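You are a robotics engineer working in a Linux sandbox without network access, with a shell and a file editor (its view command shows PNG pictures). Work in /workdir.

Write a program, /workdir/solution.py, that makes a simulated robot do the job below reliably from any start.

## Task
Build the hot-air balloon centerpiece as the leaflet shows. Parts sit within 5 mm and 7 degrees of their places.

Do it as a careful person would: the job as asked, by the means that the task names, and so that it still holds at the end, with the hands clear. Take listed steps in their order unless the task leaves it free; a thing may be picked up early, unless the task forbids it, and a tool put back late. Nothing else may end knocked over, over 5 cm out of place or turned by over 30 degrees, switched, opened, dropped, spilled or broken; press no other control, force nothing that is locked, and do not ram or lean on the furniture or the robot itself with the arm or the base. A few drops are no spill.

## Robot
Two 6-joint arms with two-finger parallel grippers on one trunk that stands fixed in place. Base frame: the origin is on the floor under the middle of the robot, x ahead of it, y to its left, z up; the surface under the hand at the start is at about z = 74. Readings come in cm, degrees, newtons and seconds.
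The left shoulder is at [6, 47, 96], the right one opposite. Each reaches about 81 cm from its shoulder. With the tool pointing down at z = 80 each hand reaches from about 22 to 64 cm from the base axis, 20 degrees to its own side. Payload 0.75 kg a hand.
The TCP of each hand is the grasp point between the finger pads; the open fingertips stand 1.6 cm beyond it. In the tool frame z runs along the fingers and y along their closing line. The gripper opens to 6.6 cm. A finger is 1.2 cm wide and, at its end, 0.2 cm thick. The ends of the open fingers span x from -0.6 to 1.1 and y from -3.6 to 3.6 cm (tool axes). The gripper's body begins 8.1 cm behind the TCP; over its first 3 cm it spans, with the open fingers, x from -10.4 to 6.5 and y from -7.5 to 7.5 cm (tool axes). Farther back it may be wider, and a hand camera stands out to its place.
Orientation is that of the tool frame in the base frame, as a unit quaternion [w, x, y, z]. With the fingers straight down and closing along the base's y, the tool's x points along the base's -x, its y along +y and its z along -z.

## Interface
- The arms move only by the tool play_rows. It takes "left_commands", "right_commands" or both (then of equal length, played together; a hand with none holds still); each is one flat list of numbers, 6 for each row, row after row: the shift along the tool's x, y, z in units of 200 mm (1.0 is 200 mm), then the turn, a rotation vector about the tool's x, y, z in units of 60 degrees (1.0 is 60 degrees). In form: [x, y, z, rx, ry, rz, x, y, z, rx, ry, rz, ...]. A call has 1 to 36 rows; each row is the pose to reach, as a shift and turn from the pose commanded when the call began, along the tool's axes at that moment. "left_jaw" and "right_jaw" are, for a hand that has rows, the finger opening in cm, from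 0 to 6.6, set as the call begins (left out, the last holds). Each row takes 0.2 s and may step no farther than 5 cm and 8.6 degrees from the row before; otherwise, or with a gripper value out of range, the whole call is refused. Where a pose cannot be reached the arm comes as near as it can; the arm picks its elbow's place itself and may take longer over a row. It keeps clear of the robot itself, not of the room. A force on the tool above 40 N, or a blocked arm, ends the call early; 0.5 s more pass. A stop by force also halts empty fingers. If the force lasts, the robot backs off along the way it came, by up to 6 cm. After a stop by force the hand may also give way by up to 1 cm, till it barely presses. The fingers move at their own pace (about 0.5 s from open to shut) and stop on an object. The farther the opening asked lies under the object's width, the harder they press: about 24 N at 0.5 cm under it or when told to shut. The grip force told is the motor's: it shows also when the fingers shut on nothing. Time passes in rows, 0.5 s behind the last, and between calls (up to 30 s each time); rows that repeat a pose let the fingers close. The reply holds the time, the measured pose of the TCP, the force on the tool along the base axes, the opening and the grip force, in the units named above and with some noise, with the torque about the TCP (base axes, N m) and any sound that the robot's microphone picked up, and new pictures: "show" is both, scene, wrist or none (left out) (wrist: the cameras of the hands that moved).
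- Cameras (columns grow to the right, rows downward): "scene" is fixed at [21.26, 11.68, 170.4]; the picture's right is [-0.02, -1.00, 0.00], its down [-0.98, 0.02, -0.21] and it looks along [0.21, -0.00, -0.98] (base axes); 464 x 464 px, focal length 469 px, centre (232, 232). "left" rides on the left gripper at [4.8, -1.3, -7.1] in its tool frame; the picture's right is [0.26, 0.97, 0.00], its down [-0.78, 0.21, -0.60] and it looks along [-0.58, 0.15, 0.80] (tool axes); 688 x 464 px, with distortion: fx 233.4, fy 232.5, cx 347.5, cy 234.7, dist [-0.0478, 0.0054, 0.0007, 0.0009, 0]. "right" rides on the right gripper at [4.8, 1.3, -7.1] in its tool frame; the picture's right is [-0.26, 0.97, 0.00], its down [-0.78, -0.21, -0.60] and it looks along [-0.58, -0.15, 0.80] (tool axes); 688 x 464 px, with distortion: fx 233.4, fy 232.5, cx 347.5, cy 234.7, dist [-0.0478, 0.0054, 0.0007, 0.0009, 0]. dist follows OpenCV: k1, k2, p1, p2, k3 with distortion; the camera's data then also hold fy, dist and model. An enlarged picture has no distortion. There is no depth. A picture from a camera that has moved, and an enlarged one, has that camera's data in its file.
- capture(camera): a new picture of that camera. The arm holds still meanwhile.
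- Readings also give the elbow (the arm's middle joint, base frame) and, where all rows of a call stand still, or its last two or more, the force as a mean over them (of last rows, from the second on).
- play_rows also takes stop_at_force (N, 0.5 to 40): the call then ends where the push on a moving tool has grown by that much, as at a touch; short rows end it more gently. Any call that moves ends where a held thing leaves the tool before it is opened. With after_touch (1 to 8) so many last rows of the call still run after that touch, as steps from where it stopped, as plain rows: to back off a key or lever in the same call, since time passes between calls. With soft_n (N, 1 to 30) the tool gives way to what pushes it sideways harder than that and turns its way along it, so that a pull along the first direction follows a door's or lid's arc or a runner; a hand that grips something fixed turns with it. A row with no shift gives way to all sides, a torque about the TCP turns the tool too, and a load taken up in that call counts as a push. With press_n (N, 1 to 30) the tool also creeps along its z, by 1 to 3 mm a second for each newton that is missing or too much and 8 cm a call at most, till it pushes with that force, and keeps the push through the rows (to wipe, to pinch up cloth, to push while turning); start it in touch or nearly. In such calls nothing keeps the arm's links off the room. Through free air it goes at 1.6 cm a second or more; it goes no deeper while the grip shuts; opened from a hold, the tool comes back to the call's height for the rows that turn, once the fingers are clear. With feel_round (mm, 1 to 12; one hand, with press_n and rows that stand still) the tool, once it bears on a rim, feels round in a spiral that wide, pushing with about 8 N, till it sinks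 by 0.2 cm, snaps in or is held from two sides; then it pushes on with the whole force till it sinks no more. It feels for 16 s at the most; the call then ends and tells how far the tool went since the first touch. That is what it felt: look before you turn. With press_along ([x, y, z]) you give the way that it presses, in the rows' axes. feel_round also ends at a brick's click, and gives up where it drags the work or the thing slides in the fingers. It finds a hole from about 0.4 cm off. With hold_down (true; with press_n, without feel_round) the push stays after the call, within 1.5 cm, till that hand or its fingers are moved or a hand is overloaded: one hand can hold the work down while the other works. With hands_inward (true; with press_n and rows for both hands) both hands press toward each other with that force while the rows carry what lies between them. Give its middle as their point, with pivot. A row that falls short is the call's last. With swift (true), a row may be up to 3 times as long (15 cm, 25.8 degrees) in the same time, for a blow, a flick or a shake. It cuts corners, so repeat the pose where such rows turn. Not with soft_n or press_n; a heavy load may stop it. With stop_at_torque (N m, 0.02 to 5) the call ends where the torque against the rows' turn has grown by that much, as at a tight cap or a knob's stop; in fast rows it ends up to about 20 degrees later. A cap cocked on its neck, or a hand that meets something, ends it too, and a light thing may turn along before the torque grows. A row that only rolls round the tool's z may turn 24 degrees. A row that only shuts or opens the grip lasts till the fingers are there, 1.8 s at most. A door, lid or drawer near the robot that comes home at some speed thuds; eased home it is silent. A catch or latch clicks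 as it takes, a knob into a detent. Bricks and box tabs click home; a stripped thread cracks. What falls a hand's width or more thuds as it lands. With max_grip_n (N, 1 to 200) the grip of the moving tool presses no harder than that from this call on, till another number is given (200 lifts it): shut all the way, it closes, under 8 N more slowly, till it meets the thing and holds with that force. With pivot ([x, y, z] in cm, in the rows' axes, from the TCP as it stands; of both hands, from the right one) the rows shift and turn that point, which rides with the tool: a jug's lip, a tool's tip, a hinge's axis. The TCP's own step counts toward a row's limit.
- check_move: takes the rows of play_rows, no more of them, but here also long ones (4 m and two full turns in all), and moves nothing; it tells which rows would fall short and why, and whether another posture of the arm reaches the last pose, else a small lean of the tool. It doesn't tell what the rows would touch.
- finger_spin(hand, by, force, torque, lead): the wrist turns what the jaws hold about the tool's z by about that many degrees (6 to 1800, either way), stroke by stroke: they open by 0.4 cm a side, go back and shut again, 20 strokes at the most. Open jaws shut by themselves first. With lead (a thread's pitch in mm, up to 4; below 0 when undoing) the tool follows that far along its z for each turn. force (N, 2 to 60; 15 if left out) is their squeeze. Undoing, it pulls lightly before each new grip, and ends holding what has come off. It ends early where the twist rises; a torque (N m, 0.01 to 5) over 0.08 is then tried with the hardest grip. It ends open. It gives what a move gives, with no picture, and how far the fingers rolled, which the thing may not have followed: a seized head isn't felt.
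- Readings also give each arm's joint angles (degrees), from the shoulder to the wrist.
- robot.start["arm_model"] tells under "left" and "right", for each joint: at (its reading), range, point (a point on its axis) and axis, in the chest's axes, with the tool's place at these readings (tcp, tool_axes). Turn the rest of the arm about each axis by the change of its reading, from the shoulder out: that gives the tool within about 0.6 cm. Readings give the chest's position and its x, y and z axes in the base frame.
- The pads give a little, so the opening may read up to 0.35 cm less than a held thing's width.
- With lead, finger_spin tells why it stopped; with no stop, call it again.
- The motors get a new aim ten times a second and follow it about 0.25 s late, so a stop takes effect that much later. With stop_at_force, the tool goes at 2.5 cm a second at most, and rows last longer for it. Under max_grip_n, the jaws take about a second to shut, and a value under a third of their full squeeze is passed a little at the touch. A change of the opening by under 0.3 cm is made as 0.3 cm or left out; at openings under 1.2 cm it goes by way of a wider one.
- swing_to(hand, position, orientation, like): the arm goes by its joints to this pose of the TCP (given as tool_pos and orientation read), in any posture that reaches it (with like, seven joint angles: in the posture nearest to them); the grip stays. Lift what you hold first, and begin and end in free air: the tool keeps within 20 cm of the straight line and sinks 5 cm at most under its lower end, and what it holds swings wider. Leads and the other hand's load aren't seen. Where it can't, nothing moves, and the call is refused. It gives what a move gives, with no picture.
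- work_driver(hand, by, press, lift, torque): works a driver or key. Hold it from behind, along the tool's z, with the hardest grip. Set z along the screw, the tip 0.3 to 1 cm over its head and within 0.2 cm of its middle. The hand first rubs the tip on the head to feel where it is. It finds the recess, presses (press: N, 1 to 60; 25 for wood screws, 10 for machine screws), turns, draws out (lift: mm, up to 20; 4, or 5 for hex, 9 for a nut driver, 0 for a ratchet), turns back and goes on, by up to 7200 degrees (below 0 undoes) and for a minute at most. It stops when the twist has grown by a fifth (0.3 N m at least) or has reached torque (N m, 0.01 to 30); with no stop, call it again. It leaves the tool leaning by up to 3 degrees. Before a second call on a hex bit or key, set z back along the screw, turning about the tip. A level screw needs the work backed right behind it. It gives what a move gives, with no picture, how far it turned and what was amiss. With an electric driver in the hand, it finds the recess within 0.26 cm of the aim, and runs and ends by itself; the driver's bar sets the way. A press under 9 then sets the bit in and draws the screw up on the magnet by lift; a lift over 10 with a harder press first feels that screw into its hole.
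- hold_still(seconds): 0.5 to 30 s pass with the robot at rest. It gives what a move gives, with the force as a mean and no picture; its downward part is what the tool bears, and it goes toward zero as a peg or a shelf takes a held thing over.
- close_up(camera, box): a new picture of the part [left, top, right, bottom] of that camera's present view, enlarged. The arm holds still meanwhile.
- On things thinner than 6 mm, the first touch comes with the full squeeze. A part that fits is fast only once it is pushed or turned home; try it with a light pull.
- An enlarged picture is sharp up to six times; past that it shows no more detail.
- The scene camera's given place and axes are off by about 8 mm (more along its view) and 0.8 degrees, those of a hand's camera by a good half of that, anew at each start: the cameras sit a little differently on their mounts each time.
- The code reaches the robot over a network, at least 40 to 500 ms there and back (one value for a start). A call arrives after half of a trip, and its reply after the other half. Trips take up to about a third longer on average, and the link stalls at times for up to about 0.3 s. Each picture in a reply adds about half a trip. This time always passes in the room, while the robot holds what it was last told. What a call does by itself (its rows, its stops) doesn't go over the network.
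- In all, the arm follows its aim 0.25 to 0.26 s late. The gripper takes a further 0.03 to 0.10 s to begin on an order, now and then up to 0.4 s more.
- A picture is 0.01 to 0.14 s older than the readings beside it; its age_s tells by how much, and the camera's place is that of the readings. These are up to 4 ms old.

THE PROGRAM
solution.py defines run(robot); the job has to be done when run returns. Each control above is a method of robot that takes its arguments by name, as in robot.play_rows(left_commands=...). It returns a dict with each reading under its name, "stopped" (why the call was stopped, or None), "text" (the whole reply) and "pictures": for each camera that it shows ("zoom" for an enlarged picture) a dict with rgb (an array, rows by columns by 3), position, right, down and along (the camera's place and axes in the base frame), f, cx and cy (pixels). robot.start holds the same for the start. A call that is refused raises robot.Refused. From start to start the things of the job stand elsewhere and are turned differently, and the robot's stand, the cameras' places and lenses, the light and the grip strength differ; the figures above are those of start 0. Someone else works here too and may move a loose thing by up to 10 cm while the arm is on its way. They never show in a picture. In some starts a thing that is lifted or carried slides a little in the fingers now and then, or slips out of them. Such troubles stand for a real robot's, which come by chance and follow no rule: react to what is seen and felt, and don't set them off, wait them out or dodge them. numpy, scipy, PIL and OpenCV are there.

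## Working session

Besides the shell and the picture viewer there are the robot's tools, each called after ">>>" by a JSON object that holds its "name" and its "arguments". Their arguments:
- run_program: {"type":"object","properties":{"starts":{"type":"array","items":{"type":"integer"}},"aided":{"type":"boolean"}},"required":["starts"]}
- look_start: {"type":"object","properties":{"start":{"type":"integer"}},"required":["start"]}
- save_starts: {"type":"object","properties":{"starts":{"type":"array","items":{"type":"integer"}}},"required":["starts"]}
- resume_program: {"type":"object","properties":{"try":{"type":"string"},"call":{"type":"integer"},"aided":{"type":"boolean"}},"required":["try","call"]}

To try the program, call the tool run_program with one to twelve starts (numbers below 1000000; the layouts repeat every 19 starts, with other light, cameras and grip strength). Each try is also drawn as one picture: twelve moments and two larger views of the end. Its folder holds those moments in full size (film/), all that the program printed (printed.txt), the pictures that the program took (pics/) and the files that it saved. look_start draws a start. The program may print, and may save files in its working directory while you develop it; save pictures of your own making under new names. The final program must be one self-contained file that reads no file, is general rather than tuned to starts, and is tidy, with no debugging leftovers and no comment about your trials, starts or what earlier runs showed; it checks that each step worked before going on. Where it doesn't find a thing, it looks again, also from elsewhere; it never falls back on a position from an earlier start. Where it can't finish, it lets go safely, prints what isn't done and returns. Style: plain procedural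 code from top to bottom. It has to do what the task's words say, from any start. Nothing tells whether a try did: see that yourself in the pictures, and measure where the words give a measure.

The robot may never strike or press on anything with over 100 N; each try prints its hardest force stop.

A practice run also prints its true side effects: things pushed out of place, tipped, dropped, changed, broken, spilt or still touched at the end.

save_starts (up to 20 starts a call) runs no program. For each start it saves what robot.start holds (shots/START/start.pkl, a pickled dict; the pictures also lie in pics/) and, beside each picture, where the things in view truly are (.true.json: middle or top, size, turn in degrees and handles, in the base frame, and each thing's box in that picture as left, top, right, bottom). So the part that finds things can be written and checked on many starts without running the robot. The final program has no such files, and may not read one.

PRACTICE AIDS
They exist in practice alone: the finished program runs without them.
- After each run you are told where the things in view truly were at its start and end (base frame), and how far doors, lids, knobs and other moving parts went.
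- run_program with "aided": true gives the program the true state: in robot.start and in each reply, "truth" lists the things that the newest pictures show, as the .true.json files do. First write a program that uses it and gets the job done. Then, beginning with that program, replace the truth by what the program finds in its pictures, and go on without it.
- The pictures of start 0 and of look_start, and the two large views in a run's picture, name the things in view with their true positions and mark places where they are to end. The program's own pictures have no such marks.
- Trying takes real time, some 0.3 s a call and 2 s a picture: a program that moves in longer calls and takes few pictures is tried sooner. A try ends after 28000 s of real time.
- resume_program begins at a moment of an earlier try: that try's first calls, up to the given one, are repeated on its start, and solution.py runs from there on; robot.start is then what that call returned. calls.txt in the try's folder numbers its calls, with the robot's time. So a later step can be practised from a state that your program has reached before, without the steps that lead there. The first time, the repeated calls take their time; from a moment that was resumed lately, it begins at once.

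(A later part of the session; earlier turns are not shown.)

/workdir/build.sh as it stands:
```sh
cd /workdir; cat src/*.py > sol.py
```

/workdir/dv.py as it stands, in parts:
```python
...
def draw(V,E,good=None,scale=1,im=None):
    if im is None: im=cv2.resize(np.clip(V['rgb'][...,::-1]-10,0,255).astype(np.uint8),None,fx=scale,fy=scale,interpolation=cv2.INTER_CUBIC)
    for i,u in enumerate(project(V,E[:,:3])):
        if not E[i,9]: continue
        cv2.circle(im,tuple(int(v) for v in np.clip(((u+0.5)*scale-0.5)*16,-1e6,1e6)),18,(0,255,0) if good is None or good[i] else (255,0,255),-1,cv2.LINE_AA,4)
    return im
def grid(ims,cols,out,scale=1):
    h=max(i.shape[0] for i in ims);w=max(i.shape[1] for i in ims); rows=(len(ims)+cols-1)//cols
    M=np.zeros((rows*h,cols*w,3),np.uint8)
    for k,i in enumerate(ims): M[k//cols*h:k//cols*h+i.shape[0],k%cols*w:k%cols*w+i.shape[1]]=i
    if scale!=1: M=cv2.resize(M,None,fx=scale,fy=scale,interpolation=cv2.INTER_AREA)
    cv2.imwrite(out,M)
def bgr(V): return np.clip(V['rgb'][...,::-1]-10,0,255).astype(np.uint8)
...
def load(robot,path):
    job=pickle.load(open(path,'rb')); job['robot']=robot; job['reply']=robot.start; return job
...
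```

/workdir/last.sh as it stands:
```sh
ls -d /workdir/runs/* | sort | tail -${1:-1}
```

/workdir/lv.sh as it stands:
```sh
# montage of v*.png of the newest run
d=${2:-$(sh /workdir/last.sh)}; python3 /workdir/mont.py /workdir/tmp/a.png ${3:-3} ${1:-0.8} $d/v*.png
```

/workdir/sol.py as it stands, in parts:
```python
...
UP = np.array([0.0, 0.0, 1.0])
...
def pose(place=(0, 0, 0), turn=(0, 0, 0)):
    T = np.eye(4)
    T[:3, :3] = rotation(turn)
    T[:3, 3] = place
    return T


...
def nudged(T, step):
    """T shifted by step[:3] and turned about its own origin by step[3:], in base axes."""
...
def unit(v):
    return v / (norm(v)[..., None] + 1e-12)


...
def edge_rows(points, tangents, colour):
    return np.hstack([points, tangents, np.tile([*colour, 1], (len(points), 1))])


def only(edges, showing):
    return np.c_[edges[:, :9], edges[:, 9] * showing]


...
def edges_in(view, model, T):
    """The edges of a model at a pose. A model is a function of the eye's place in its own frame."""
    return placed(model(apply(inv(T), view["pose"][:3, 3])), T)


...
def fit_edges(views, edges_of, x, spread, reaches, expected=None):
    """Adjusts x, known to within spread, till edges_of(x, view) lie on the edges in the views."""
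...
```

```bash
cd /workdir; cat src/50_parts.py src/60_cal.py dv.py; cat mont.py; cat solution.py
```

```text
# ---------------------------------------------------------------- the parts

CORNERS = np.array([(-2.8, -2.8, 0), (2.8, -2.8, 0), (-2.8, 2.8, 0), (2.8, 2.8, 0)])
SLOT = np.array([0, -6.5, -2.4])
BASKET_EDGES = np.vstack(
    [rectangle((0, 0, 0), (4.1, 4.1), WOOD, (10, 10), 0.5), ring((0, 0, 0), 2.04, DARKER, 28, -1),
     line((-3, -7.8, -2.4), (3, -7.8, -2.4), WOOD, 10), line((3, -7.8, -2.4), (3, -5, -2.4), WOOD, 6),
     line((-3, -5, -2.4), (-3, -7.8, -2.4), WOOD, 6), rectangle(SLOT, (1.12, 0.22), DARKER, (6, 2), 0.08, -1)]
    + [ring(corner, 0.52, DARKER, 12, -1) for corner in CORNERS])


def basket_model(eye):
    return BASKET_EDGES



STRAW_LENGTH = 9.6


def straw_model(eye):
    return np.vstack([outline(eye, np.linspace(0.2, 9.4, 24), 0.5, ANY), near_arc(eye, 0, 0.5, ANY, 24),
                      ring((0, 0, STRAW_LENGTH), 0.43, ANY, 20)])

# ---------------------------------------------------------------- finding the arms' errors

ERROR_SPREAD = np.array([1.0, 0.6, 0.6, 3, 3, 3, 1.5, 1.5, 0.7, 0.35, 0.35, 0.45, 0.45, 0.45, 0.45])


def add_fix(arm, view, found, series):
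    """Notes a sighting of a level thing. Sightings of one series show it at one place."""
    noise = np.linalg.inv(found["knowledge"] + 1e-4 * np.eye(6)) + np.diag([0.04, 0.04, 0.04, 0.1, 0.1, 0.1]) ** 2
    arm["fixes"].append({"q": view["q"], "seen": inv(view["pose"]) @ found["pose"], "series": series,
                         "weight": np.linalg.inv(np.linalg.cholesky(noise))})


def seen_pose(arm, fix, errors=None):
    return true_tool(arm, fix["q"], errors) @ camera_on_tool(arm, errors) @ fix["seen"]


def calibrate(arm):
    """Finds the arm's errors under which all its sightings agree."""
    series = list({id(fix["series"]): fix["series"] for fix in arm["fixes"]}.values())
    column = {id(each): 15 + 3 * k for k, each in enumerate(series)}
    size = 15 + 3 * len(series)
    for _ in range(4):
        A, b = np.zeros((size, size)), np.zeros(size)
        A[:15, :15] = np.diag(arm["error_spread"] ** -2.0)
        b[:15] = (arm["errors"] - arm["error_mean"]) / arm["error_spread"] ** 2
        for each in series:
            k, miss = column[id(each)], step_to(each["expected"], each["pose"])[[0, 1, 5]]
            weight = np.array([1, 1, 0.02]) / (each["spread"] ** 2 + (miss[:2] ** 2).sum() / 4)
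            A[k:k + 3, k:k + 3] += np.diag(weight)
            b[k:k + 3] += weight * miss
        for fix in arm["fixes"]:
            thing, k = fix["series"]["pose"], column[id(fix["series"])]
            J = np.zeros((6, size))
            miss, J[:, :15] = slopes(lambda e: step_to(thing, seen_pose(arm, fix, e)), arm["errors"], [0.01] * 15)
            J[[0, 1, 5], [k, k + 1, k + 2]] = -1
            miss, J = fix["weight"] @ miss, fix["weight"] @ J
            trust = 1 / (1 + miss @ miss / 30) if fix.get("tried") else 1.0
            fix["tried"] = True
            A += trust * J.T @ J
            b += trust * J.T @ miss
        step = -np.linalg.solve(A, b)
        arm["errors"] = arm["errors"] + step[:15]
        for each in series:
            x, y, turn = step[column[id(each)]:][:3]
            each["pose"] = nudged(each["pose"], [x, y, 0, 0, 0, turn])

import pickle,json,sys,os
from sol import *
np.set_printoptions(precision=2,suppress=True,linewidth=220)
def setup(robot):
    job=dict(robot=robot,arms={s:make_arm(robot.start,s) for s in SIDES})
    for s,a in job['arms'].items():
        take_readings(a,robot.start); a['command']=forward(a,a['q'])
        a['camera']=inv(a['command'])@camera_pose(robot.start['pictures'][s]); a['fixes']=[]; a['error_spread']=ERROR_SPREAD.copy(); a['error_mean']=np.zeros(15)
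    return job
def hand(p,heading=0,tilt=0,roll=0):
    """tool at p, camera on the side opposite to heading, tilted toward heading"""
    return pose(p,(0,0,heading))@pose(turn=(0,180-tilt,0))@pose(turn=(0,0,roll))
def goto(job,a,T,**kw):
    q=joints_for(a,T); q0=a['q']
    if ease(a,q)<-8: print('HARD',q); return 'hard'
    n=int(np.abs(q-q0).max()/4)+1
    return follow(job,a,[q0+(q-q0)*(k+1)/n for k in range(n)],**kw)
def truth(robot,name,k=0): return [t for t in robot.start['truth'] if name in t['name']][k]
def draw(V,E,good=None,scale=1,im=None):
    if im is None: im=cv2.resize(np.clip(V['rgb'][...,::-1]-10,0,255).astype(np.uint8),None,fx=scale,fy=scale,interpolation=cv2.INTER_CUBIC)
    for i,u in enumerate(project(V,E[:,:3])):
        if not E[i,9]: continue
        cv2.circle(im,tuple(int(v) for v in np.clip(((u+0.5)*scale-0.5)*16,-1e6,1e6)),18,(0,255,0) if good is None or good[i] else (255,0,255),-1,cv2.LINE_AA,4)
    return im
def grid(ims,cols,out,scale=1):
    h=max(i.shape[0] for i in ims);w=max(i.shape[1] for i in ims); rows=(len(ims)+cols-1)//cols
    M=np.zeros((rows*h,cols*w,3),np.uint8)
    for k,i in enumerate(ims): M[k//cols*h:k//cols*h+i.shape[0],k%cols*w:k%cols*w+i.shape[1]]=i
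    if scale!=1: M=cv2.resize(M,None,fx=scale,fy=scale,interpolation=cv2.INTER_AREA)
    cv2.imwrite(out,M)
def bgr(V): return np.clip(V['rgb'][...,::-1]-10,0,255).astype(np.uint8)
def quickcal(job,a,B,log=None):
    ser=dict(pose=B.copy(),expected=B.copy(),spread=0.05); c=B[:3,3]
    az=np.degrees(np.arctan2(*(c-a['shoulder'])[1::-1]))
    for k,(z,tilt,head,roll) in enumerate([(93,10,0,0),(91,5,0,90),(91,5,0,-90),(89,25,0,0),(90,20,70,0),(90,20,-70,0),(98,10,0,0),(88,0,0,0)]):
        T=hand(c,az+head,tilt,roll)@pose((-1.5,0,-(z-78)))
        goto(job,a,T); V=zoom(job,a,apply(B,BASKET_EDGES[:,:3]),2.5 if k==0 else 1)
        m,T=search(V,basket_model,ser['pose'],3 if k<2 else 1.5,(-5,0,5)); f=fit_pose([V],basket_model,T,[1,1,1,5,5,5],(20,12,8,4,3))
        if log is not None: log.append(f"{a['side']} {m:.2f} {f['share']:.2f} {step_to(B,f['pose'])}")
        if f['share']>0.5: add_fix(a,V,f,ser); calibrate(a)
    if log is not None: log.append(str(a['errors']))
def ortho(V,O,u,v,ur,vr,s=50,gain=1.0,step=1):
    a=np.arange(ur[0],ur[1],1/s); b=np.arange(vr[1],vr[0],-1/s)
    P=np.array(O)+a[None,:,None]*np.array(u)+b[:,None,None]*np.array(v)
    im=np.clip((sample(V['rgb'],project(V,P))[...,::-1]-10)*gain,0,255).astype(np.uint8).copy(); ov=im.copy()
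    for x in np.arange(np.ceil(ur[0]),ur[1],step):
        X=int(round((x-ur[0])*s)); cv2.line(ov,(X,0),(X,im.shape[0]),(255,255,0)); cv2.putText(im,f'{x:g}',(X+2,12),0,0.4,(0,255,255))
    for y in np.arange(np.ceil(vr[0]),vr[1],step):
        Y=int(round((vr[1]-y)*s)); cv2.line(ov,(0,Y),(im.shape[1],Y),(255,255,0)); cv2.putText(im,f'{y:g}',(2,Y-2),0,0.4,(0,255,255))
    return cv2.addWeighted(im,0.7,ov,0.3,0)
LOG=[]
def log(*a):
    with open('log.txt','a') as f: f.write(' '.join(str(x) for x in a)+'\n')
def save(job,name):
    pickle.dump({k:v for k,v in job.items() if k not in ('robot','reply')},open(name+'.job','wb')); log('SAVED',name,'t',job['reply']['t'])
def load(robot,path):
    job=pickle.load(open(path,'rb')); job['robot']=robot; job['reply']=robot.start; return job
def line_to(job,a,T,step=0.5,free=True,**kw):
    A=tool(a); s=step_to(A,T); n=int(max(norm(s[:3])/step,norm(s[3:])/4))+1
    return follow(job,a,[joints_for(a,nudged(A,s*(k+1)/n)) for k in range(n)],free,**kw)
def jaw(job,a,g,**kw):
    kw[a['side']+'_jaw']=g
    return play(job,a,[backward(a,a['command'])]*6,**kw)
def tr(reply,name): return [(t['centre'],t['yaw'],t.get('tilt')) for t in reply.get('truth',[]) if name in t['name']]
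N=[0]
def shot(job,a,pts,m,tag):
    name=a['side'] if a else 'scene'; rb=job['robot']; keep={}
    class W:
        start=job.get('start',rb.start)
        def close_up(s,**k): keep['r']=rb.close_up(**k); return keep['r']
    V=zoom(dict(robot=W()),a,pts,m); V['truth']=keep['r'].get('truth'); V['tools']={s:tool(x) for s,x in job['arms'].items()}
    N[0]+=1; cv2.imwrite(f'v{N[0]:02d}_{tag}.png',bgr(V)); pickle.dump(V,open(f'v{N[0]:02d}_{tag}.pkl','wb')); return V
def state(job,a):
    r=job['reply']; s=a['side']
    return f"t {r['t']} tool {tool(a)[:3,3]} F {r[s+'_contact_force']} gap {r[s+'_finger_gap']} grip {r[s+'_grip_force']} stopped {r['stopped']}"

def tru(V,name,near=None):
    c=[t for t in V['truth'] if name in t['name']]
    if not c: return None
    t=min(c,key=lambda t:norm(np.array(t['centre'])-near)) if near is not None else c[0]
    return t['centre'],t['yaw'],t['tilt'],t['foot_top_z']
def inhand(V,T,S,model=straw_model):
    tipf=pose((0.3,0,1.4))
    C=[T@tipf@pose((x,0,0),(0,p,0))@inv(tipf)@S for x,p in ((0,0),(0,2.5),(0,-2.5),(.15,0),(-.15,0),(0,5),(0,-5))]; best=None
    for c in C:
        f=fit_pose([V],model,c,[.3,.3,.2,2,2,1e-3],(12,8,4,3))
        if best is None or f['share']>best['share']: best=f
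        if best['share']>0.85: break
    return best

def blk(*rows): return np.array(rows,float)
BL=dict(basket=blk((0,0,-2,4.1,4.1,2,0.4),(0,-5.95,-3.2,3,1.85,0.8,0.1)),collar=blk((0,0,0.9,4,4,0.9,1)),cup=blk((0,0,1.7,2.2,2.2,1.7,2.2)),
 straw=blk((0,0,4.8,.5,.5,4.8,.5)),board=blk((0,0,3.2,2.7,.2,3.2,0)),star=blk((0,0,2.8,1.9,.35,2.8,0)),balloon=blk((0,0,6,5,5,6,5),(0,0,12.5,.8,.8,.7,.8)),
 s1=blk((0,0,-1,4.6,4.6,1,0)),s2=blk((0,0,-1,6.3,2,1,0)))
def devworld(job):
    st=job['start']['truth']; job['things']={}
    for a in job['arms'].values(): a['load']=None
    def add(n,k,T): job['things'][n]=dict(name=n,blocks=BL[k],pose=T)
    k=0
    for t in st:
        T=pose(t['centre'][:2]+[t['foot_top_z'][0]],(0,0,t['yaw'])); n=t['name']
        if 'basket' in n: add('basket','basket',T@pose((0,1.85,4)))
        elif 'straw' in n: add(f'straw{k}','straw',T); k+=1
        else:
            for key,kind in (('collar','collar'),('mint cup','cup'),('chalk','board'),('star t','star'),('paper bal','balloon')):
                if key in n: add(kind,kind,T)
    job['room']=[dict(pose=np.eye(4),blocks=blk((40,0,64,60,100,10,0),(0,0,60,18,70,25,0),(50,-70,80,30,29,12,0))),dict(pose=pose((60,0,74),(0,30,0)),blocks=blk((10,0,15,10,40,15,0)))]
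import sys
from PIL import Image
def mont(files, out, cols, scale=1.0):
    ims=[Image.open(f).convert('RGB') for f in files]
    w=max(i.width for i in ims); h=max(i.height for i in ims)
    rows=(len(ims)+cols-1)//cols
    M=Image.new('RGB',(w*cols,h*rows))
    for k,i in enumerate(ims): M.paste(i,((k%cols)*w,(k//cols)*h))
    if scale!=1: M=M.resize((int(M.width*scale),int(M.height*scale)),Image.LANCZOS)
    M.save(out)
if __name__=='__main__':
    mont(sys.argv[4:], sys.argv[1], int(sys.argv[2]), float(sys.argv[3]))
import sys; sys.path.insert(0,'/workdir')
from dv import *
def run(robot):
    job=load(robot,'/workdir/runs/010_start5/cal.job'); L,R=job['arms']['left'],job['arms']['right']; B=job['B']; devworld(job); th=job['things']; log(list(th))
    def settle(a,T):
        line_to(job,a,T); line_to(job,a,T); log('  err',step_to(T,tool(a)))
    def go(a,T,**k): log('travel',travel(job,a,joints_for(a,T),**k))
    def view(a,c,r,head,slant,d,tag,but=()):
        P=np.array(c)+r*0.6*np.vstack([np.eye(3),-np.eye(3)]); ok=aim_camera(job,a,P,head,slant,d,but=but); V=shot(job,a,[c],r,tag); log(tag,ok,a['q'],V['pose'][:3,2])
    def grab(a,name,f):
        jaw(job,a,0,max_grip_n=f); log(state(job,a)); a['load']=th[name]; a['grip']=inv(tool(a))@th[name]['pose']
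    go(L,hand((30,30,104)))
    view(R,(48,-17.5,87.5),2.5,35,10,11,'knob',[th['balloon']]); view(R,(48,-17.5,87.5),2.5,35,55,12,'knob',[th['balloon']]); view(R,(48,-17.5,77),5,20,65,18,'bstand',[th['balloon']])
    G=hand((48,-17.5,86.7),35,15)@pose((-0.3,0,-1.55))
    go(R,G@pose((0,0,-5)),right_jaw=4.0); settle(R,G@pose((0,0,-3))); settle(R,G); grab(R,'balloon',25); G0=tool(R)
    line_to(job,R,lifted(G0,9),free=False); go(R,hand((36,-6,106),50,15)); T=tool(R)@R['grip']; c=T[:3,3]
    view(L,c+[0,0,1],3,-70,88,15,'neck'); shot(job,L,[c+[0,0,6.6]],7,'whole'); view(L,c+[0,0,1],3,-70,110,15,'neck'); view(L,c+[0,0,1],3,-70,65,15,'neck')
    view(L,(48,-17.5,76),4,-60,45,25,'bstand',[th['balloon']])
    go(L,hand((30,30,104)))
    go(R,lifted(G0,6)); settle(R,lifted(G0,2)); line_to(job,R,G0,0.2,free=False); log(state(job,R)); jaw(job,R,4.0); R['load']=None; line_to(job,R,G0@pose((0,0,-5))); V=shot(job,R,[(48,-17.5,86)],5,'back'); log(tru(V,'paper'))
    C=th['collar']['pose']@pose((0,0,1.8),(0,0,180)); G=C@hand((0,2.93,0.35))@pose((-0.3,0,0))
    go(R,lifted(G,6),right_jaw=3.6); settle(R,lifted(G,3.5)); settle(R,G); grab(R,'collar',25); G0=tool(R)
    line_to(job,R,lifted(G0,12),free=False); go(R,hand((34,-6,98),70,65)); T=tool(R)@R['grip']; c=T[:3,3]; log(T)
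    view(L,c,6,-85,60,15,'under'); view(L,c,6,-95,85,15,'under'); shot(job,L,[apply(T,(2.8,2.8,0))],2,'socket'); shot(job,L,[apply(T,(-2.8,-2.8,0))],2,'socket'); shot(job,R,[c],6,'own')
    save(job,'end')
```

View /workdir/start0/pics/000_scene.png

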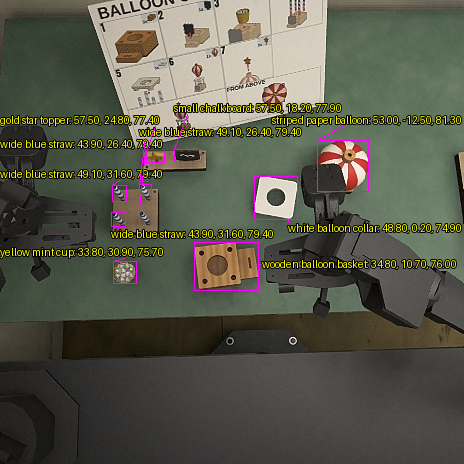

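```bash
cd /workdir; ls runs; ls runs/016_start5 runs/015_start5; ls shots/0 shots/0/pics; sh lv.sh 0.7 runs/016_start5 4
```

```text
001_start0
003_start0
004_start0
004_start3
005_start0
005_start13
005_start5
006_start5
007_start5
008_start5
009_start14
010_start5
011_start5
012_start5
013_start5
014_start5
015_start5
016_start5
runs/015_start5:
calls.txt
end.job
film
film.png
log.txt
pics
printed.txt
solution.py
v01_chalk_above.pkl
v01_chalk_above.png
v02_chalk_shut.pkl
v02_chalk_shut.png
v03_chalk_up.pkl
v03_chalk_up.png
v04_chalk_face.pkl
v04_chalk_face.png
v05_chalk_tab.pkl
v05_chalk_tab.png
v06_chalk_edge.pkl
v06_chalk_edge.png
v07_chalk_back.pkl
v07_chalk_back.png
v08_star_above.pkl
v08_star_above.png
v09_star_shut.pkl
v09_star_shut.png
v10_star_up.pkl
v10_star_up.png
v11_star_face.pkl
v11_star_face.png
v12_star_tab.pkl
v12_star_tab.png
v13_star_edge.pkl
v13_star_edge.png
v14_star_back.pkl
v14_star_back.png
v15_collar_above.pkl
v15_collar_above.png
v16_collar_shut.pkl
v16_collar_shut.png
v17_collar_up.pkl
v17_collar_up.png
v18_collar_under.pkl
v18_collar_under.png
v19_collar_under.pkl
v19_collar_under.png
v20_balloon_above.pkl
v20_balloon_above.png
v21_balloon_shut.pkl
v21_balloon_shut.png
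v22_balloon_up.pkl
v22_balloon_up.png
v23_balloon_side.pkl
v23_balloon_side.png
v24_balloon_neck.pkl
v24_balloon_neck.png

runs/016_start5:
calls.txt
end.job
film
film.png
log.txt
pics
printed.txt
solution.py
v01_knob.pkl
v01_knob.png
v02_knob.pkl
v02_knob.png
v03_bstand.pkl
v03_bstand.png
v04_neck.pkl
v04_neck.png
v05_whole.pkl
v05_whole.png
v06_neck.pkl
v06_neck.png
v07_neck.pkl
v07_neck.png
v08_bstand.pkl
v08_bstand.png
v09_back.pkl
v09_back.png
v10_under.pkl
v10_under.png
v11_under.pkl
v11_under.png
v12_socket.pkl
v12_socket.png
v13_socket.pkl
v13_socket.png
v14_own.pkl
v14_own.png
shots/0:
pics
start.pkl

shots/0/pics:
000_left.json
000_left.png
000_left.true.json
000_right.json
000_right.png
000_right.true.json
000_scene.json
000_scene.png
000_scene.true.json
```

View /workdir/tmp/a.png

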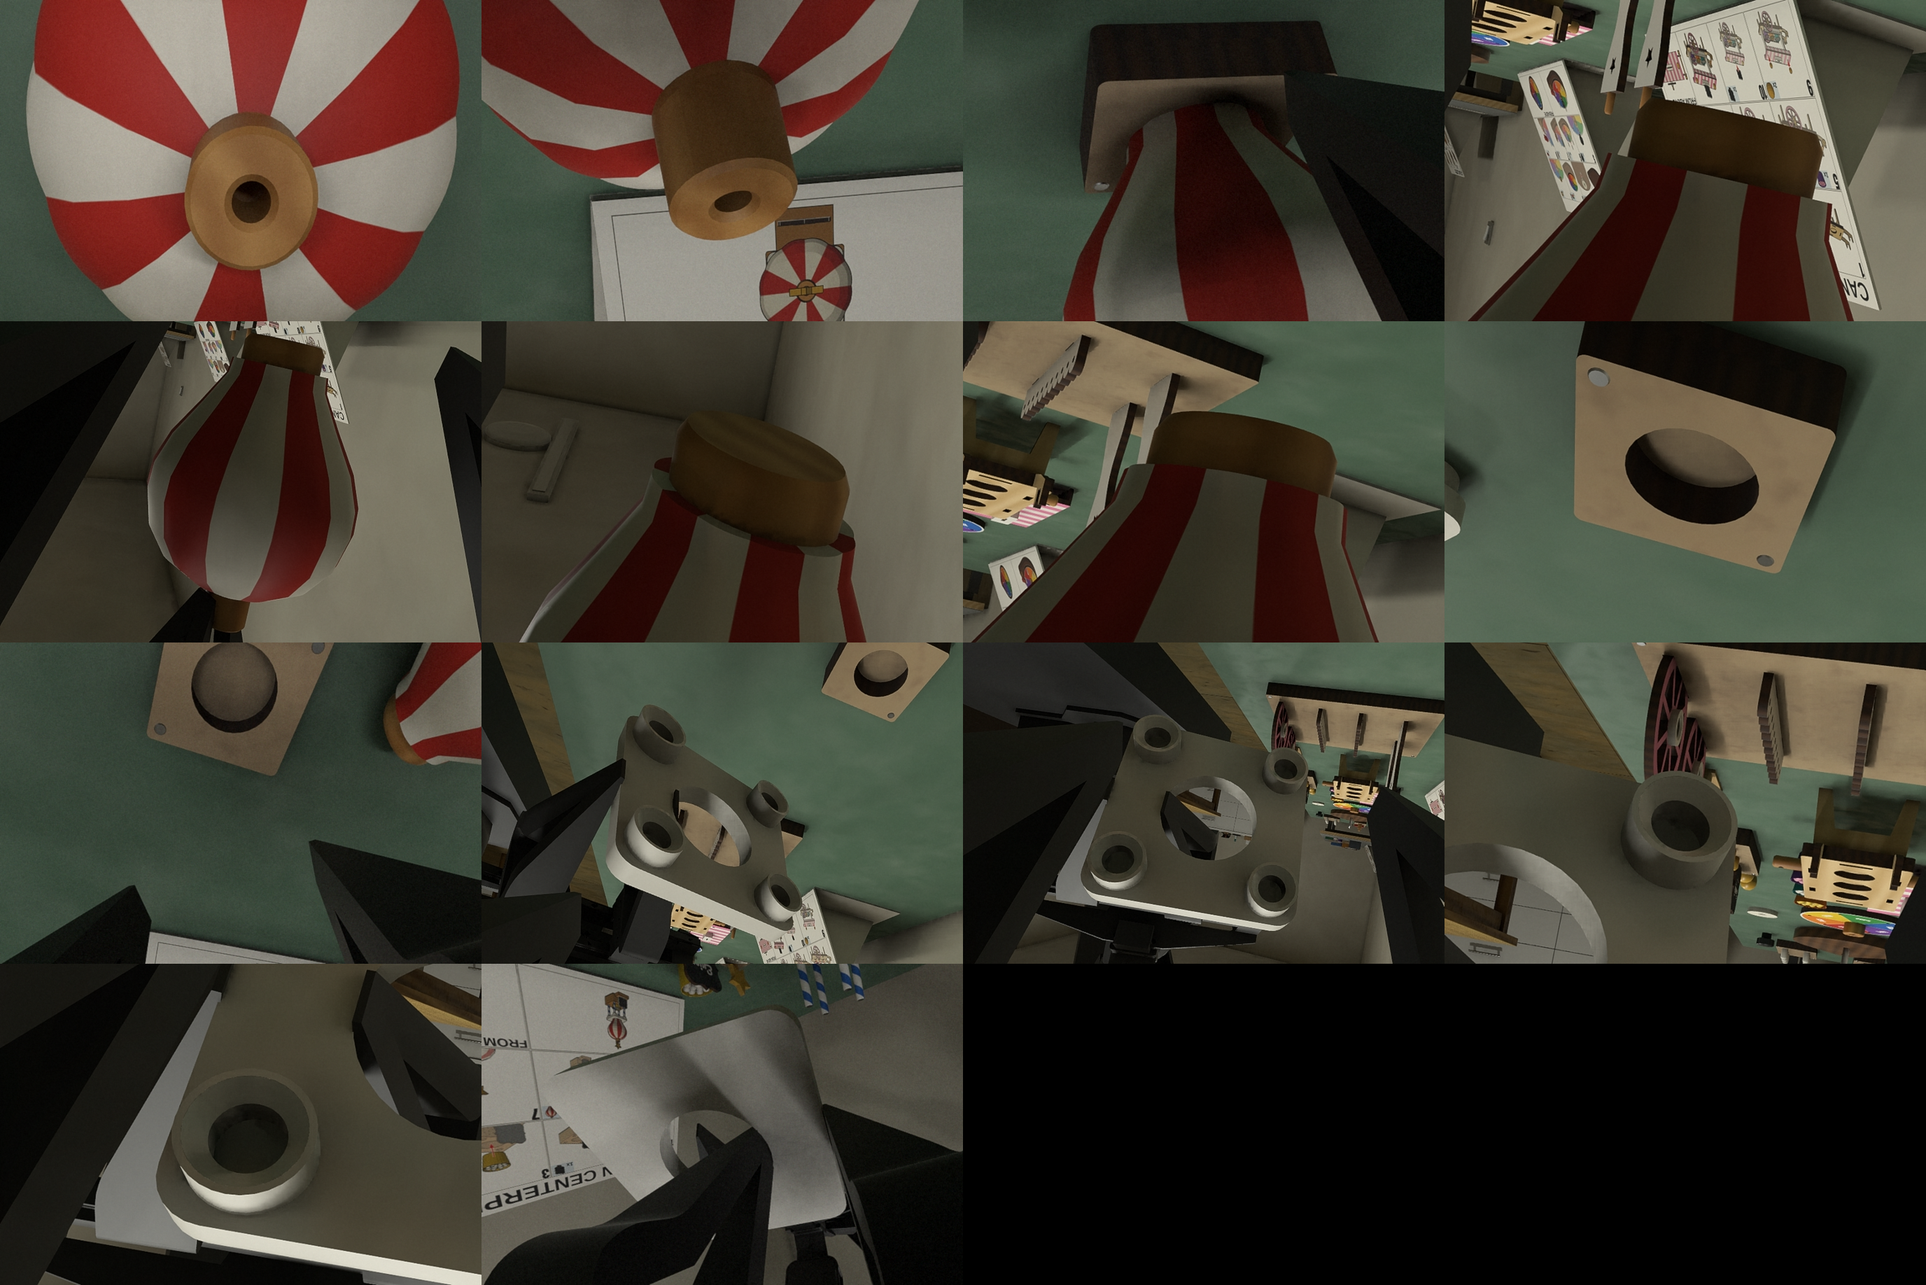

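```bash
cd /workdir; cat runs/016_start5/log.txt; cat shots/0/pics/000_scene.true.json | head -c 2500; ls runs/009_start14
```

```text
['basket', 'cup', 'straw0', 'straw1', 'straw2', 'straw3', 'collar', 'balloon', 'star', 'board']
travel True
knob True [31.74 43.13 51.71  2.33 88.14 -1.89] [ 0.57  0.22 -0.79]
knob True [ 37.21  12.17 113.48 -50.17  19.61  64.47] [ 0.97  0.19 -0.14]
bstand True [ 38.67  19.5  124.15 -59.99  14.77  78.25] [ 0.92  0.18 -0.36]
travel True
  err [ 0.01 -0.25 -0.06 -0.28  0.26 -0.36]
  err [-0.08 -0.17 -0.12 -0.33  0.32 -0.2 ]
t 158.2 tool [ 47.82 -17.74  88.16] F [-2.1, -1.4, 0.0] gap 1.29 grip 25.9 stopped None
travel True
neck True [  50.49   11.68  116.27   93.89   16.91 -109.62] [ 0.49 -0.87  0.02]
neck True [  39.01   28.96  115.58  121.77   55.73 -153.52] [ 0.25 -0.89  0.39]
neck True [ 52.15  11.53 104.72  26.66  28.59 -41.27] [ 0.48 -0.85 -0.22]
bstand True [ 37.46  44.49  58.3   44.65  56.34 -75.55] [ 0.16 -0.98 -0.13]
travel True
travel True
  err [-0.15 -0.06 -0.16 -0.18  0.29  0.25]
t 236.1 tool [ 48.22 -17.43  89.27] F [-0.9, 1.3, 6.6] gap 1.27 grip 25.0 stopped None
([41.5, -6.8, 78.6], 64.0, 63, [69.9, 87.3])
travel True
  err [ 0.    0.03  0.09  0.03 -0.07  0.27]
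  err [ 0.12  0.01  0.06  0.01 -0.02 -0.09]
t 256.7 tool [ 33.3  -21.89  76.25] F [-1.4, -1.2, 0.7] gap 2.05 grip 23.0 stopped None
travel True
[[-0.14  0.94 -0.31 37.32]
 [-0.4  -0.34 -0.85 -5.3 ]
 [-0.91 -0.    0.42 96.59]
 [ 0.    0.    0.    1.  ]]
under True [ 43.61  13.24  88.55  45.44  47.86 -68.15] [ 0.24 -0.97 -0.06]
under True [ 38.44  35.09  68.76  53.76  68.7  -93.46] [-0.19 -0.98 -0.04]
SAVED end t 284.9
{"time_s": 0.0, "things": [{"name": "wooden balloon basket", "centre": [34.8, 10.7, 76.0], "size": [8.2, 11.9, 4.0], "yaw": 6.0, "tilt": 0, "foot_top_z": [74.0, 78.0], "box": [194, 242, 258, 290]}, {"name": "yellow mint cup", "centre": [33.8, 30.9, 75.7], "size": [4.4, 4.4, 3.4], "yaw": 61.0, "tilt": 0, "foot_top_z": [74.0, 77.4], "box": [113, 261, 136, 283]}, {"name": "wide blue straw", "centre": [43.9, 31.6, 79.4], "size": [1.0, 1.0, 9.6], "yaw": -90.0, "tilt": 0, "foot_top_z": [74.6, 84.2], "box": [111, 212, 125, 226]}, {"name": "wide blue straw", "centre": [49.1, 31.6, 79.4], "size": [1.0, 1.0, 9.6], "yaw": -90.0, "tilt": 0, "foot_top_z": [74.6, 84.2], "box": [112, 185, 126, 201]}, {"name": "wide blue straw", "centre": [43.9, 26.4, 79.4], "size": [1.0, 1.0, 9.6], "yaw": -90.0, "tilt": 0, "foot_top_z": [74.6, 84.2], "box": [139, 211, 151, 225]}, {"name": "wide blue straw", "centre": [49.1, 26.4, 79.4], "size": [1.0, 1.0, 9.6], "yaw": -90.0, "tilt": 0, "foot_top_z": [74.6, 84.2], "box": [139, 184, 151, 201]}, {"name": "white balloon collar", "centre": [48.8, 0.2, 74.9], "size": [8.0, 8.0, 1.8], "yaw": 168.0, "tilt": 0, "foot_top_z": [74.0, 75.8], "box": [254, 176, 297, 219]}, {"name": "striped paper balloon", "centre": [53.0, -12.5, 81.3], "size": [10.0, 10.0, 13.2], "yaw": -90.0, "tilt": 0, "foot_top_z": [74.7, 87.9], "box": [317, 140, 368, 191]}, {"name":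 "gold star topper", "centre": [57.5, 24.8, 77.4], "size": [3.6, 0.7, 5.6], "yaw": -90.0, "tilt": 0, "foot_top_z": [74.6, 80.2], "box": [146, 151, 164, 162]}, {"name": "small chalkboard", "centre": [57.5, 18.2, 77.9], "size": [5.4, 0.4, 6.4], "yaw": -90.0, "tilt": 0, "foot_top_z": [74.7, 81.1], "box": [174, 149, 201, 161]}]}calls.txt
film
film.png
log.txt
out.pkl
pics
printed.txt
solution.py
```

```bash
cd /workdir; cat runs/009_start14/solution.py; cat runs/009_start14/log.txt | head -60; python3 -c "
import pickle
o=pickle.load(open('runs/009_start14/out.pkl','rb')); print(type(o), len(o)); 
x=o if isinstance(o,list) else list(o.items())
for e in x[:40]:
    print([ (type(k).__name__, k if isinstance(k,str) else (list(k.keys()) if isinstance(k,dict) else '')) for k in (e if isinstance(e,(tuple,list)) else [e])])
"
```

```text
import sys; sys.path.insert(0,'/workdir')
from dv import *
def run(robot):
    job=setup(robot); L,R=job['arms']['left'],job['arms']['right']; log=[]; out={}
    t=truth(robot,'basket'); B=pose(t['centre'],(0,0,t['yaw']))@pose((0,1.85,2))
    def snap(a,tag,pts,m):
        V=zoom(job,a,pts,m); V['tool']=tool(a); V['gap']=a['gap']; V['tools']={s:tool(x) for s,x in job['arms'].items()}; V['side']=a['side'] if a else None; out.setdefault(tag,[]).append(V)
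    def look(a,tag,c,d,head,tilt,m,roll=0):
        T=hand(c,head,tilt,roll)@pose((-1.0,0,-d))
        if goto(job,a,T) is None: snap(a,tag,c,m)
    goto(job,L,hand((30,38,106))); quickcal(job,R,B,log)
    goto(job,R,hand((34,-10,100),30))
    for g in (6.6,5,3,1.5,0):
        follow(job,R,[R['q']]*4,right_jaw=g); snap(R,'finger_r',apply(tool(R),[(0,0,0)]),12)
    follow(job,R,[R['q']]*4,right_jaw=6.6)
    c=np.array([48,-17.5,82]); 
    look(R,'balloon',c,18,30,10,7); look(R,'balloon',c+[0,0,5.9],8,30,15,3); look(R,'balloon',c,17,20,50,8); look(R,'balloon',c-[0,0,2],17,10,65,9)
    goto(job,R,hand((34,-20,98),30))
    c=np.array([33.9,-20.9,75.5])
    look(R,'collar',c,12,30,0,6); look(R,'collar',c,12,60,30,6); look(R,'collar',c,13,90,58,6)
    goto(job,R,hand((30,-38,106)))
    quickcal(job,L,B,log)
    look(L,'basket',B[:3,3],8,-60,0,5); look(L,'basket',B[:3,3]+[2,0,0],9,0,0,5)
    c=np.array([32.4,16.2,76])
    look(L,'cup',c,10,-50,0,3); look(L,'cup',c,10,-70,30,3); look(L,'cup',c,11,-90,55,3)
    goto(job,L,hand((34,20,98),-30))
    for g in (6.6,5,3,1.5,0):
        follow(job,L,[L['q']]*4,left_jaw=g); snap(L,'finger_l',apply(tool(L),[(0,0,0)]),12)
    follow(job,L,[L['q']]*4,left_jaw=6.6)
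    c=np.array([41.5,24,80])
    look(L,'straws',c,13,-30,0,7); look(L,'straws',c,14,-30,35,7); look(L,'straws',c,14,0,55,7); look(L,'straws',c,13,-30,0,7,90)
    goto(job,L,hand((42,18,97),-30))
    c=np.array([52.5,16.3,77.5])
    look(L,'signs',c,11,-30,10,7); look(L,'signs',c,11,-35,10,7,60); look(L,'signs',c,11,-35,10,7,-60); look(L,'signs',c,13,0,35,7)
    snap(L,'star',[(52.5,19.8,78)],3); snap(L,'board',[(52.5,13.2,78.5)],3.5)
    goto(job,L,hand((42,18,97),-30))
    goto(job,L,hand((36,6,98),-90,10)); goto(job,R,hand((36,-10,99),90,55))
    for roll in (0,90):
        for g in (6.6,0):
            goto(job,L,hand((36,6,98),-90,0,roll),left_jaw=g); follow(job,L,[L['q']]*4); snap(R,'other',apply(tool(L),[(0,0,-4)]),9)
    for v in out.values():
        for V in v: V['blurred']={}
    pickle.dump(out,open('out.pkl','wb')); open('log.txt','w').write('\n'.join(log))
right 0.90 0.99 [ 0.08  0.19  0.09 -0.39 -1.25  3.05]
right 0.89 0.93 [-0.36  0.08 -0.04  0.63  0.65  0.16]
right 0.98 0.99 [ 0.01  0.01  0.02 -0.06  0.02  0.02]
right 0.91 0.99 [ 0.07 -0.05  0.06 -0.19 -0.14 -0.14]
right 0.93 0.93 [ 0.03 -0.01  0.04 -0.15 -0.11 -0.08]
right 0.88 0.93 [-0.04 -0.01 -0.05  0.45  0.05 -0.01]
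right 0.96 1.00 [-0.03  0.03  0.03 -0.11 -0.15 -0.07]
right 0.97 1.00 [-0.    0.01 -0.03 -0.06 -0.28 -0.09]
[ 0.15 -0.28  0.11  0.26  1.02  3.26  0.64 -0.11 -0.19  0.01  0.15  0.02 -0.38 -0.54  0.07]
left 0.83 0.92 [-0.79  0.11  0.11 -0.2   1.05  0.11]
left 0.99 1.00 [ 0.56  0.52  0.02 -0.47 -0.86 -0.01]
left 0.98 1.00 [ 0.04  0.    0.03 -0.35 -0.01  0.01]
left 0.76 0.78 [ 0.01  0.06 -0.05  0.24 -0.07  0.11]
left 0.92 1.00 [ 0.06  0.04 -0.    0.   -0.07  0.06]
left 0.98 1.00 [-0.01 -0.02  0.02 -0.1  -0.19  0.02]
left 0.97 0.98 [ 0.02 -0.01  0.05  0.22  0.05  0.08]
left 0.86 0.88 [ 0.01 -0.02 -0.   -0.06 -0.07  0.06]
[ 0.49  0.45 -0.26 -1.22  0.24  0.73  0.06 -0.26  0.25 -0.15  0.48  0.13  0.   -0.67 -0.02]<class 'dict'> 11
[('str', 'finger_r'), ('list', '')]
[('str', 'balloon'), ('list', '')]
[('str', 'collar'), ('list', '')]
[('str', 'basket'), ('list', '')]
[('str', 'cup'), ('list', '')]
[('str', 'finger_l'), ('list', '')]
[('str', 'straws'), ('list', '')]
[('str', 'signs'), ('list', '')]
[('str', 'star'), ('list', '')]
[('str', 'board'), ('list', '')]
[('str', 'other'), ('list', '')]
```

```bash
cd /workdir; sh build.sh; cat > tmp/t1.py <<'E'
import sys; sys.path.insert(0,'/workdir')
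from dv import *
o=pickle.load(open('runs/009_start14/out.pkl','rb'))
ims=[bgr(V) for k in ('balloon','collar','cup','straws','signs','star','board') for V in o[k]]
grid(ims,5,'tmp/a.png',0.55)
st=pickle.load(open('shots/14/start.pkl','rb')); 
for t in json.load(open('shots/14/pics/000_scene.true.json'))['things']: print(t['name'],t['centre'],t['yaw'])
E
python3 tmp/t1.py
```

```text
wooden balloon basket [32.9, 2.3, 76.0] -140.0
yellow mint cup [32.4, 16.2, 75.7] 165.0
wide blue straw [38.9, 26.6, 79.4] -90.0
wide blue straw [44.1, 26.6, 79.4] -90.0
wide blue straw [38.9, 21.4, 79.4] -90.0
wide blue straw [44.1, 21.4, 79.4] -90.0
white balloon collar [33.9, -20.9, 74.9] 95.0
striped paper balloon [48.0, -17.5, 81.3] -90.0
gold star topper [52.5, 19.8, 77.4] -90.0
small chalkboard [52.5, 13.2, 77.9] -90.0
leaflet [66.5, 2.4, 87.3] -84.0
```

View /workdir/tmp/a.png

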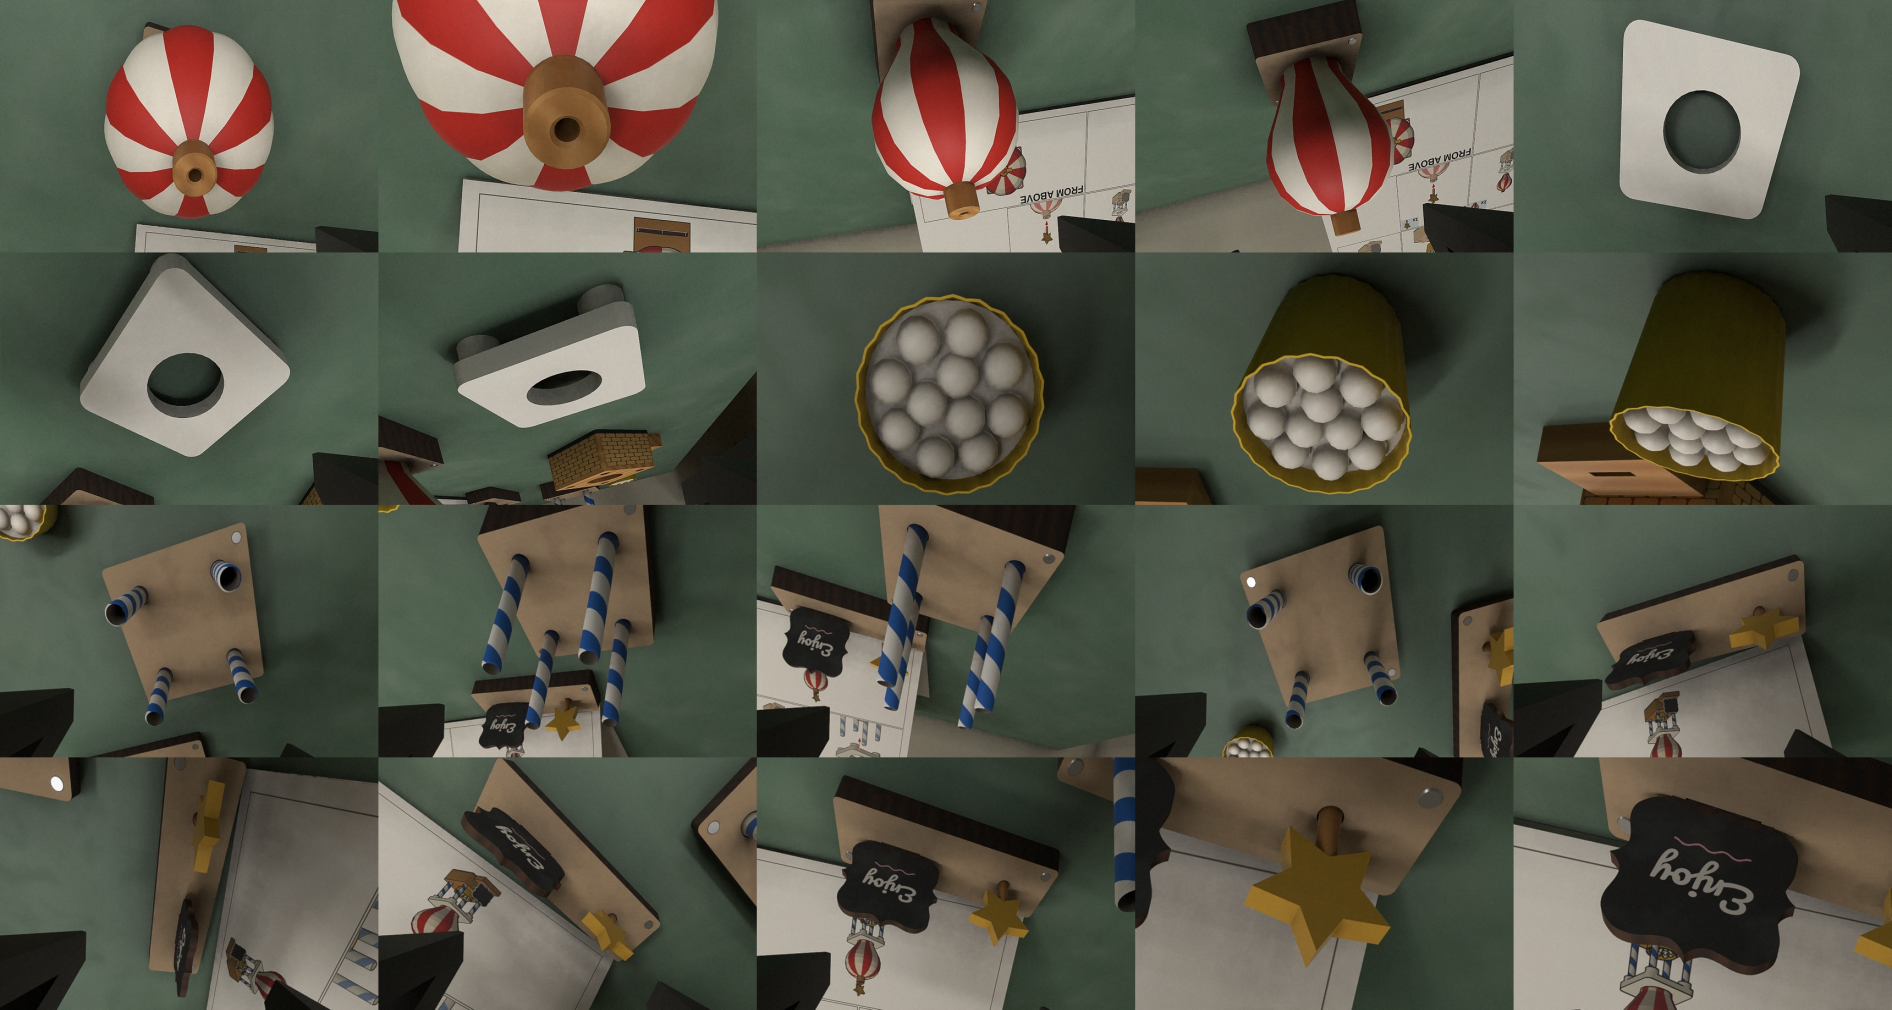

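```bash
cd /workdir; cat > tmp/t2.py <<'E'
import sys; sys.path.insert(0,'/workdir')
from dv import *
import glob
o=pickle.load(open('runs/009_start14/out.pkl','rb'))
def ld(r,n): 
    V=pickle.load(open(glob.glob(f'runs/{r}/v{n:02d}_*.pkl')[0],'rb')); V['blurred']={}; return V
RED=np.array([0.6,-0.6,-0.4])*1.0
H=np.array([1.3,2,3,4,5,6,7,8,9,10,10.6,11.2,11.7])
R0=np.array([2.2,2.25,2.8,3.4,4.0,4.5,4.8,4.8,4.5,3.8,3.2,2.3,1.1])
def seams(eye,R,a0):
    h=np.r_[np.linspace(1.5,10,26),np.linspace(10.2,11.6,8)]; r=np.interp(h,H,R); fl=(np.interp(h+.02,H,R)-np.interp(h-.02,H,R))/.04; E=[]
    for k in range(12):
        a=np.radians(a0+30*k); out=np.array([np.cos(a),np.sin(a),0]); P=out*r[:,None]+h[:,None]*UP
        e=edge_rows(P,(1 if k%2 else -1)*unit(out*fl[:,None]+UP),RED); n=unit(out-fl[:,None]*UP)
        E.append(only(e,(unit(eye-P)*n).sum(1)>0.3))
    return np.vstack(E)
if __name__=='__main__':
  Vs=o['balloon']+[ld('016_start5',k) for k in (1,2,3)]
  T=pose((48,-17.5,74.7),(0,0,-90))
  for a0 in (0,15,30,45):
    f=fit_edges(Vs,lambda x,V:edges_in(V,lambda e:seams(e,x[:13],x[13]),nudged(T,x[14:17])),np.r_[R0,a0,0,0,0],np.r_[[.4]*13,5,.1,.1,.001],(24,16,8,4,3)); print(a0,f['share'],f['x'])
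    if a0==0 or f['share']>best['share']: best=f
  x=best['x']
  grid([draw(V,edges_in(V,lambda e:seams(e,x[:13],x[13]),nudged(T,x[14:17]))) for V in Vs],4,'tmp/a.png',0.7)
E
python3 tmp/t2.py
```

```text
0 0.037037037037037035 [ 2.2   2.6   2.87  3.42  3.92  4.53  4.83  4.98  4.93  4.23  3.49  2.68  1.15  4.54  0.07 -0.06  0.  ]
15 0.20024875621890548 [ 2.16  2.4   2.77  3.41  4.12  4.56  4.88  4.85  4.56  3.9   3.18  2.12  1.34 28.47  0.09 -0.05 -0.  ]
30 0.26181353767560667 [ 2.29  2.35  2.9   3.51  4.15  4.52  4.87  4.76  4.48  3.84  3.21  2.15  1.19 30.8  -0.01 -0.   -0.  ]
45 0.20812182741116753 [ 2.33  2.35  2.93  3.49  4.17  4.56  4.83  4.76  4.43  3.86  3.16  1.91  0.86 31.84  0.18  0.09 -0.  ]
```

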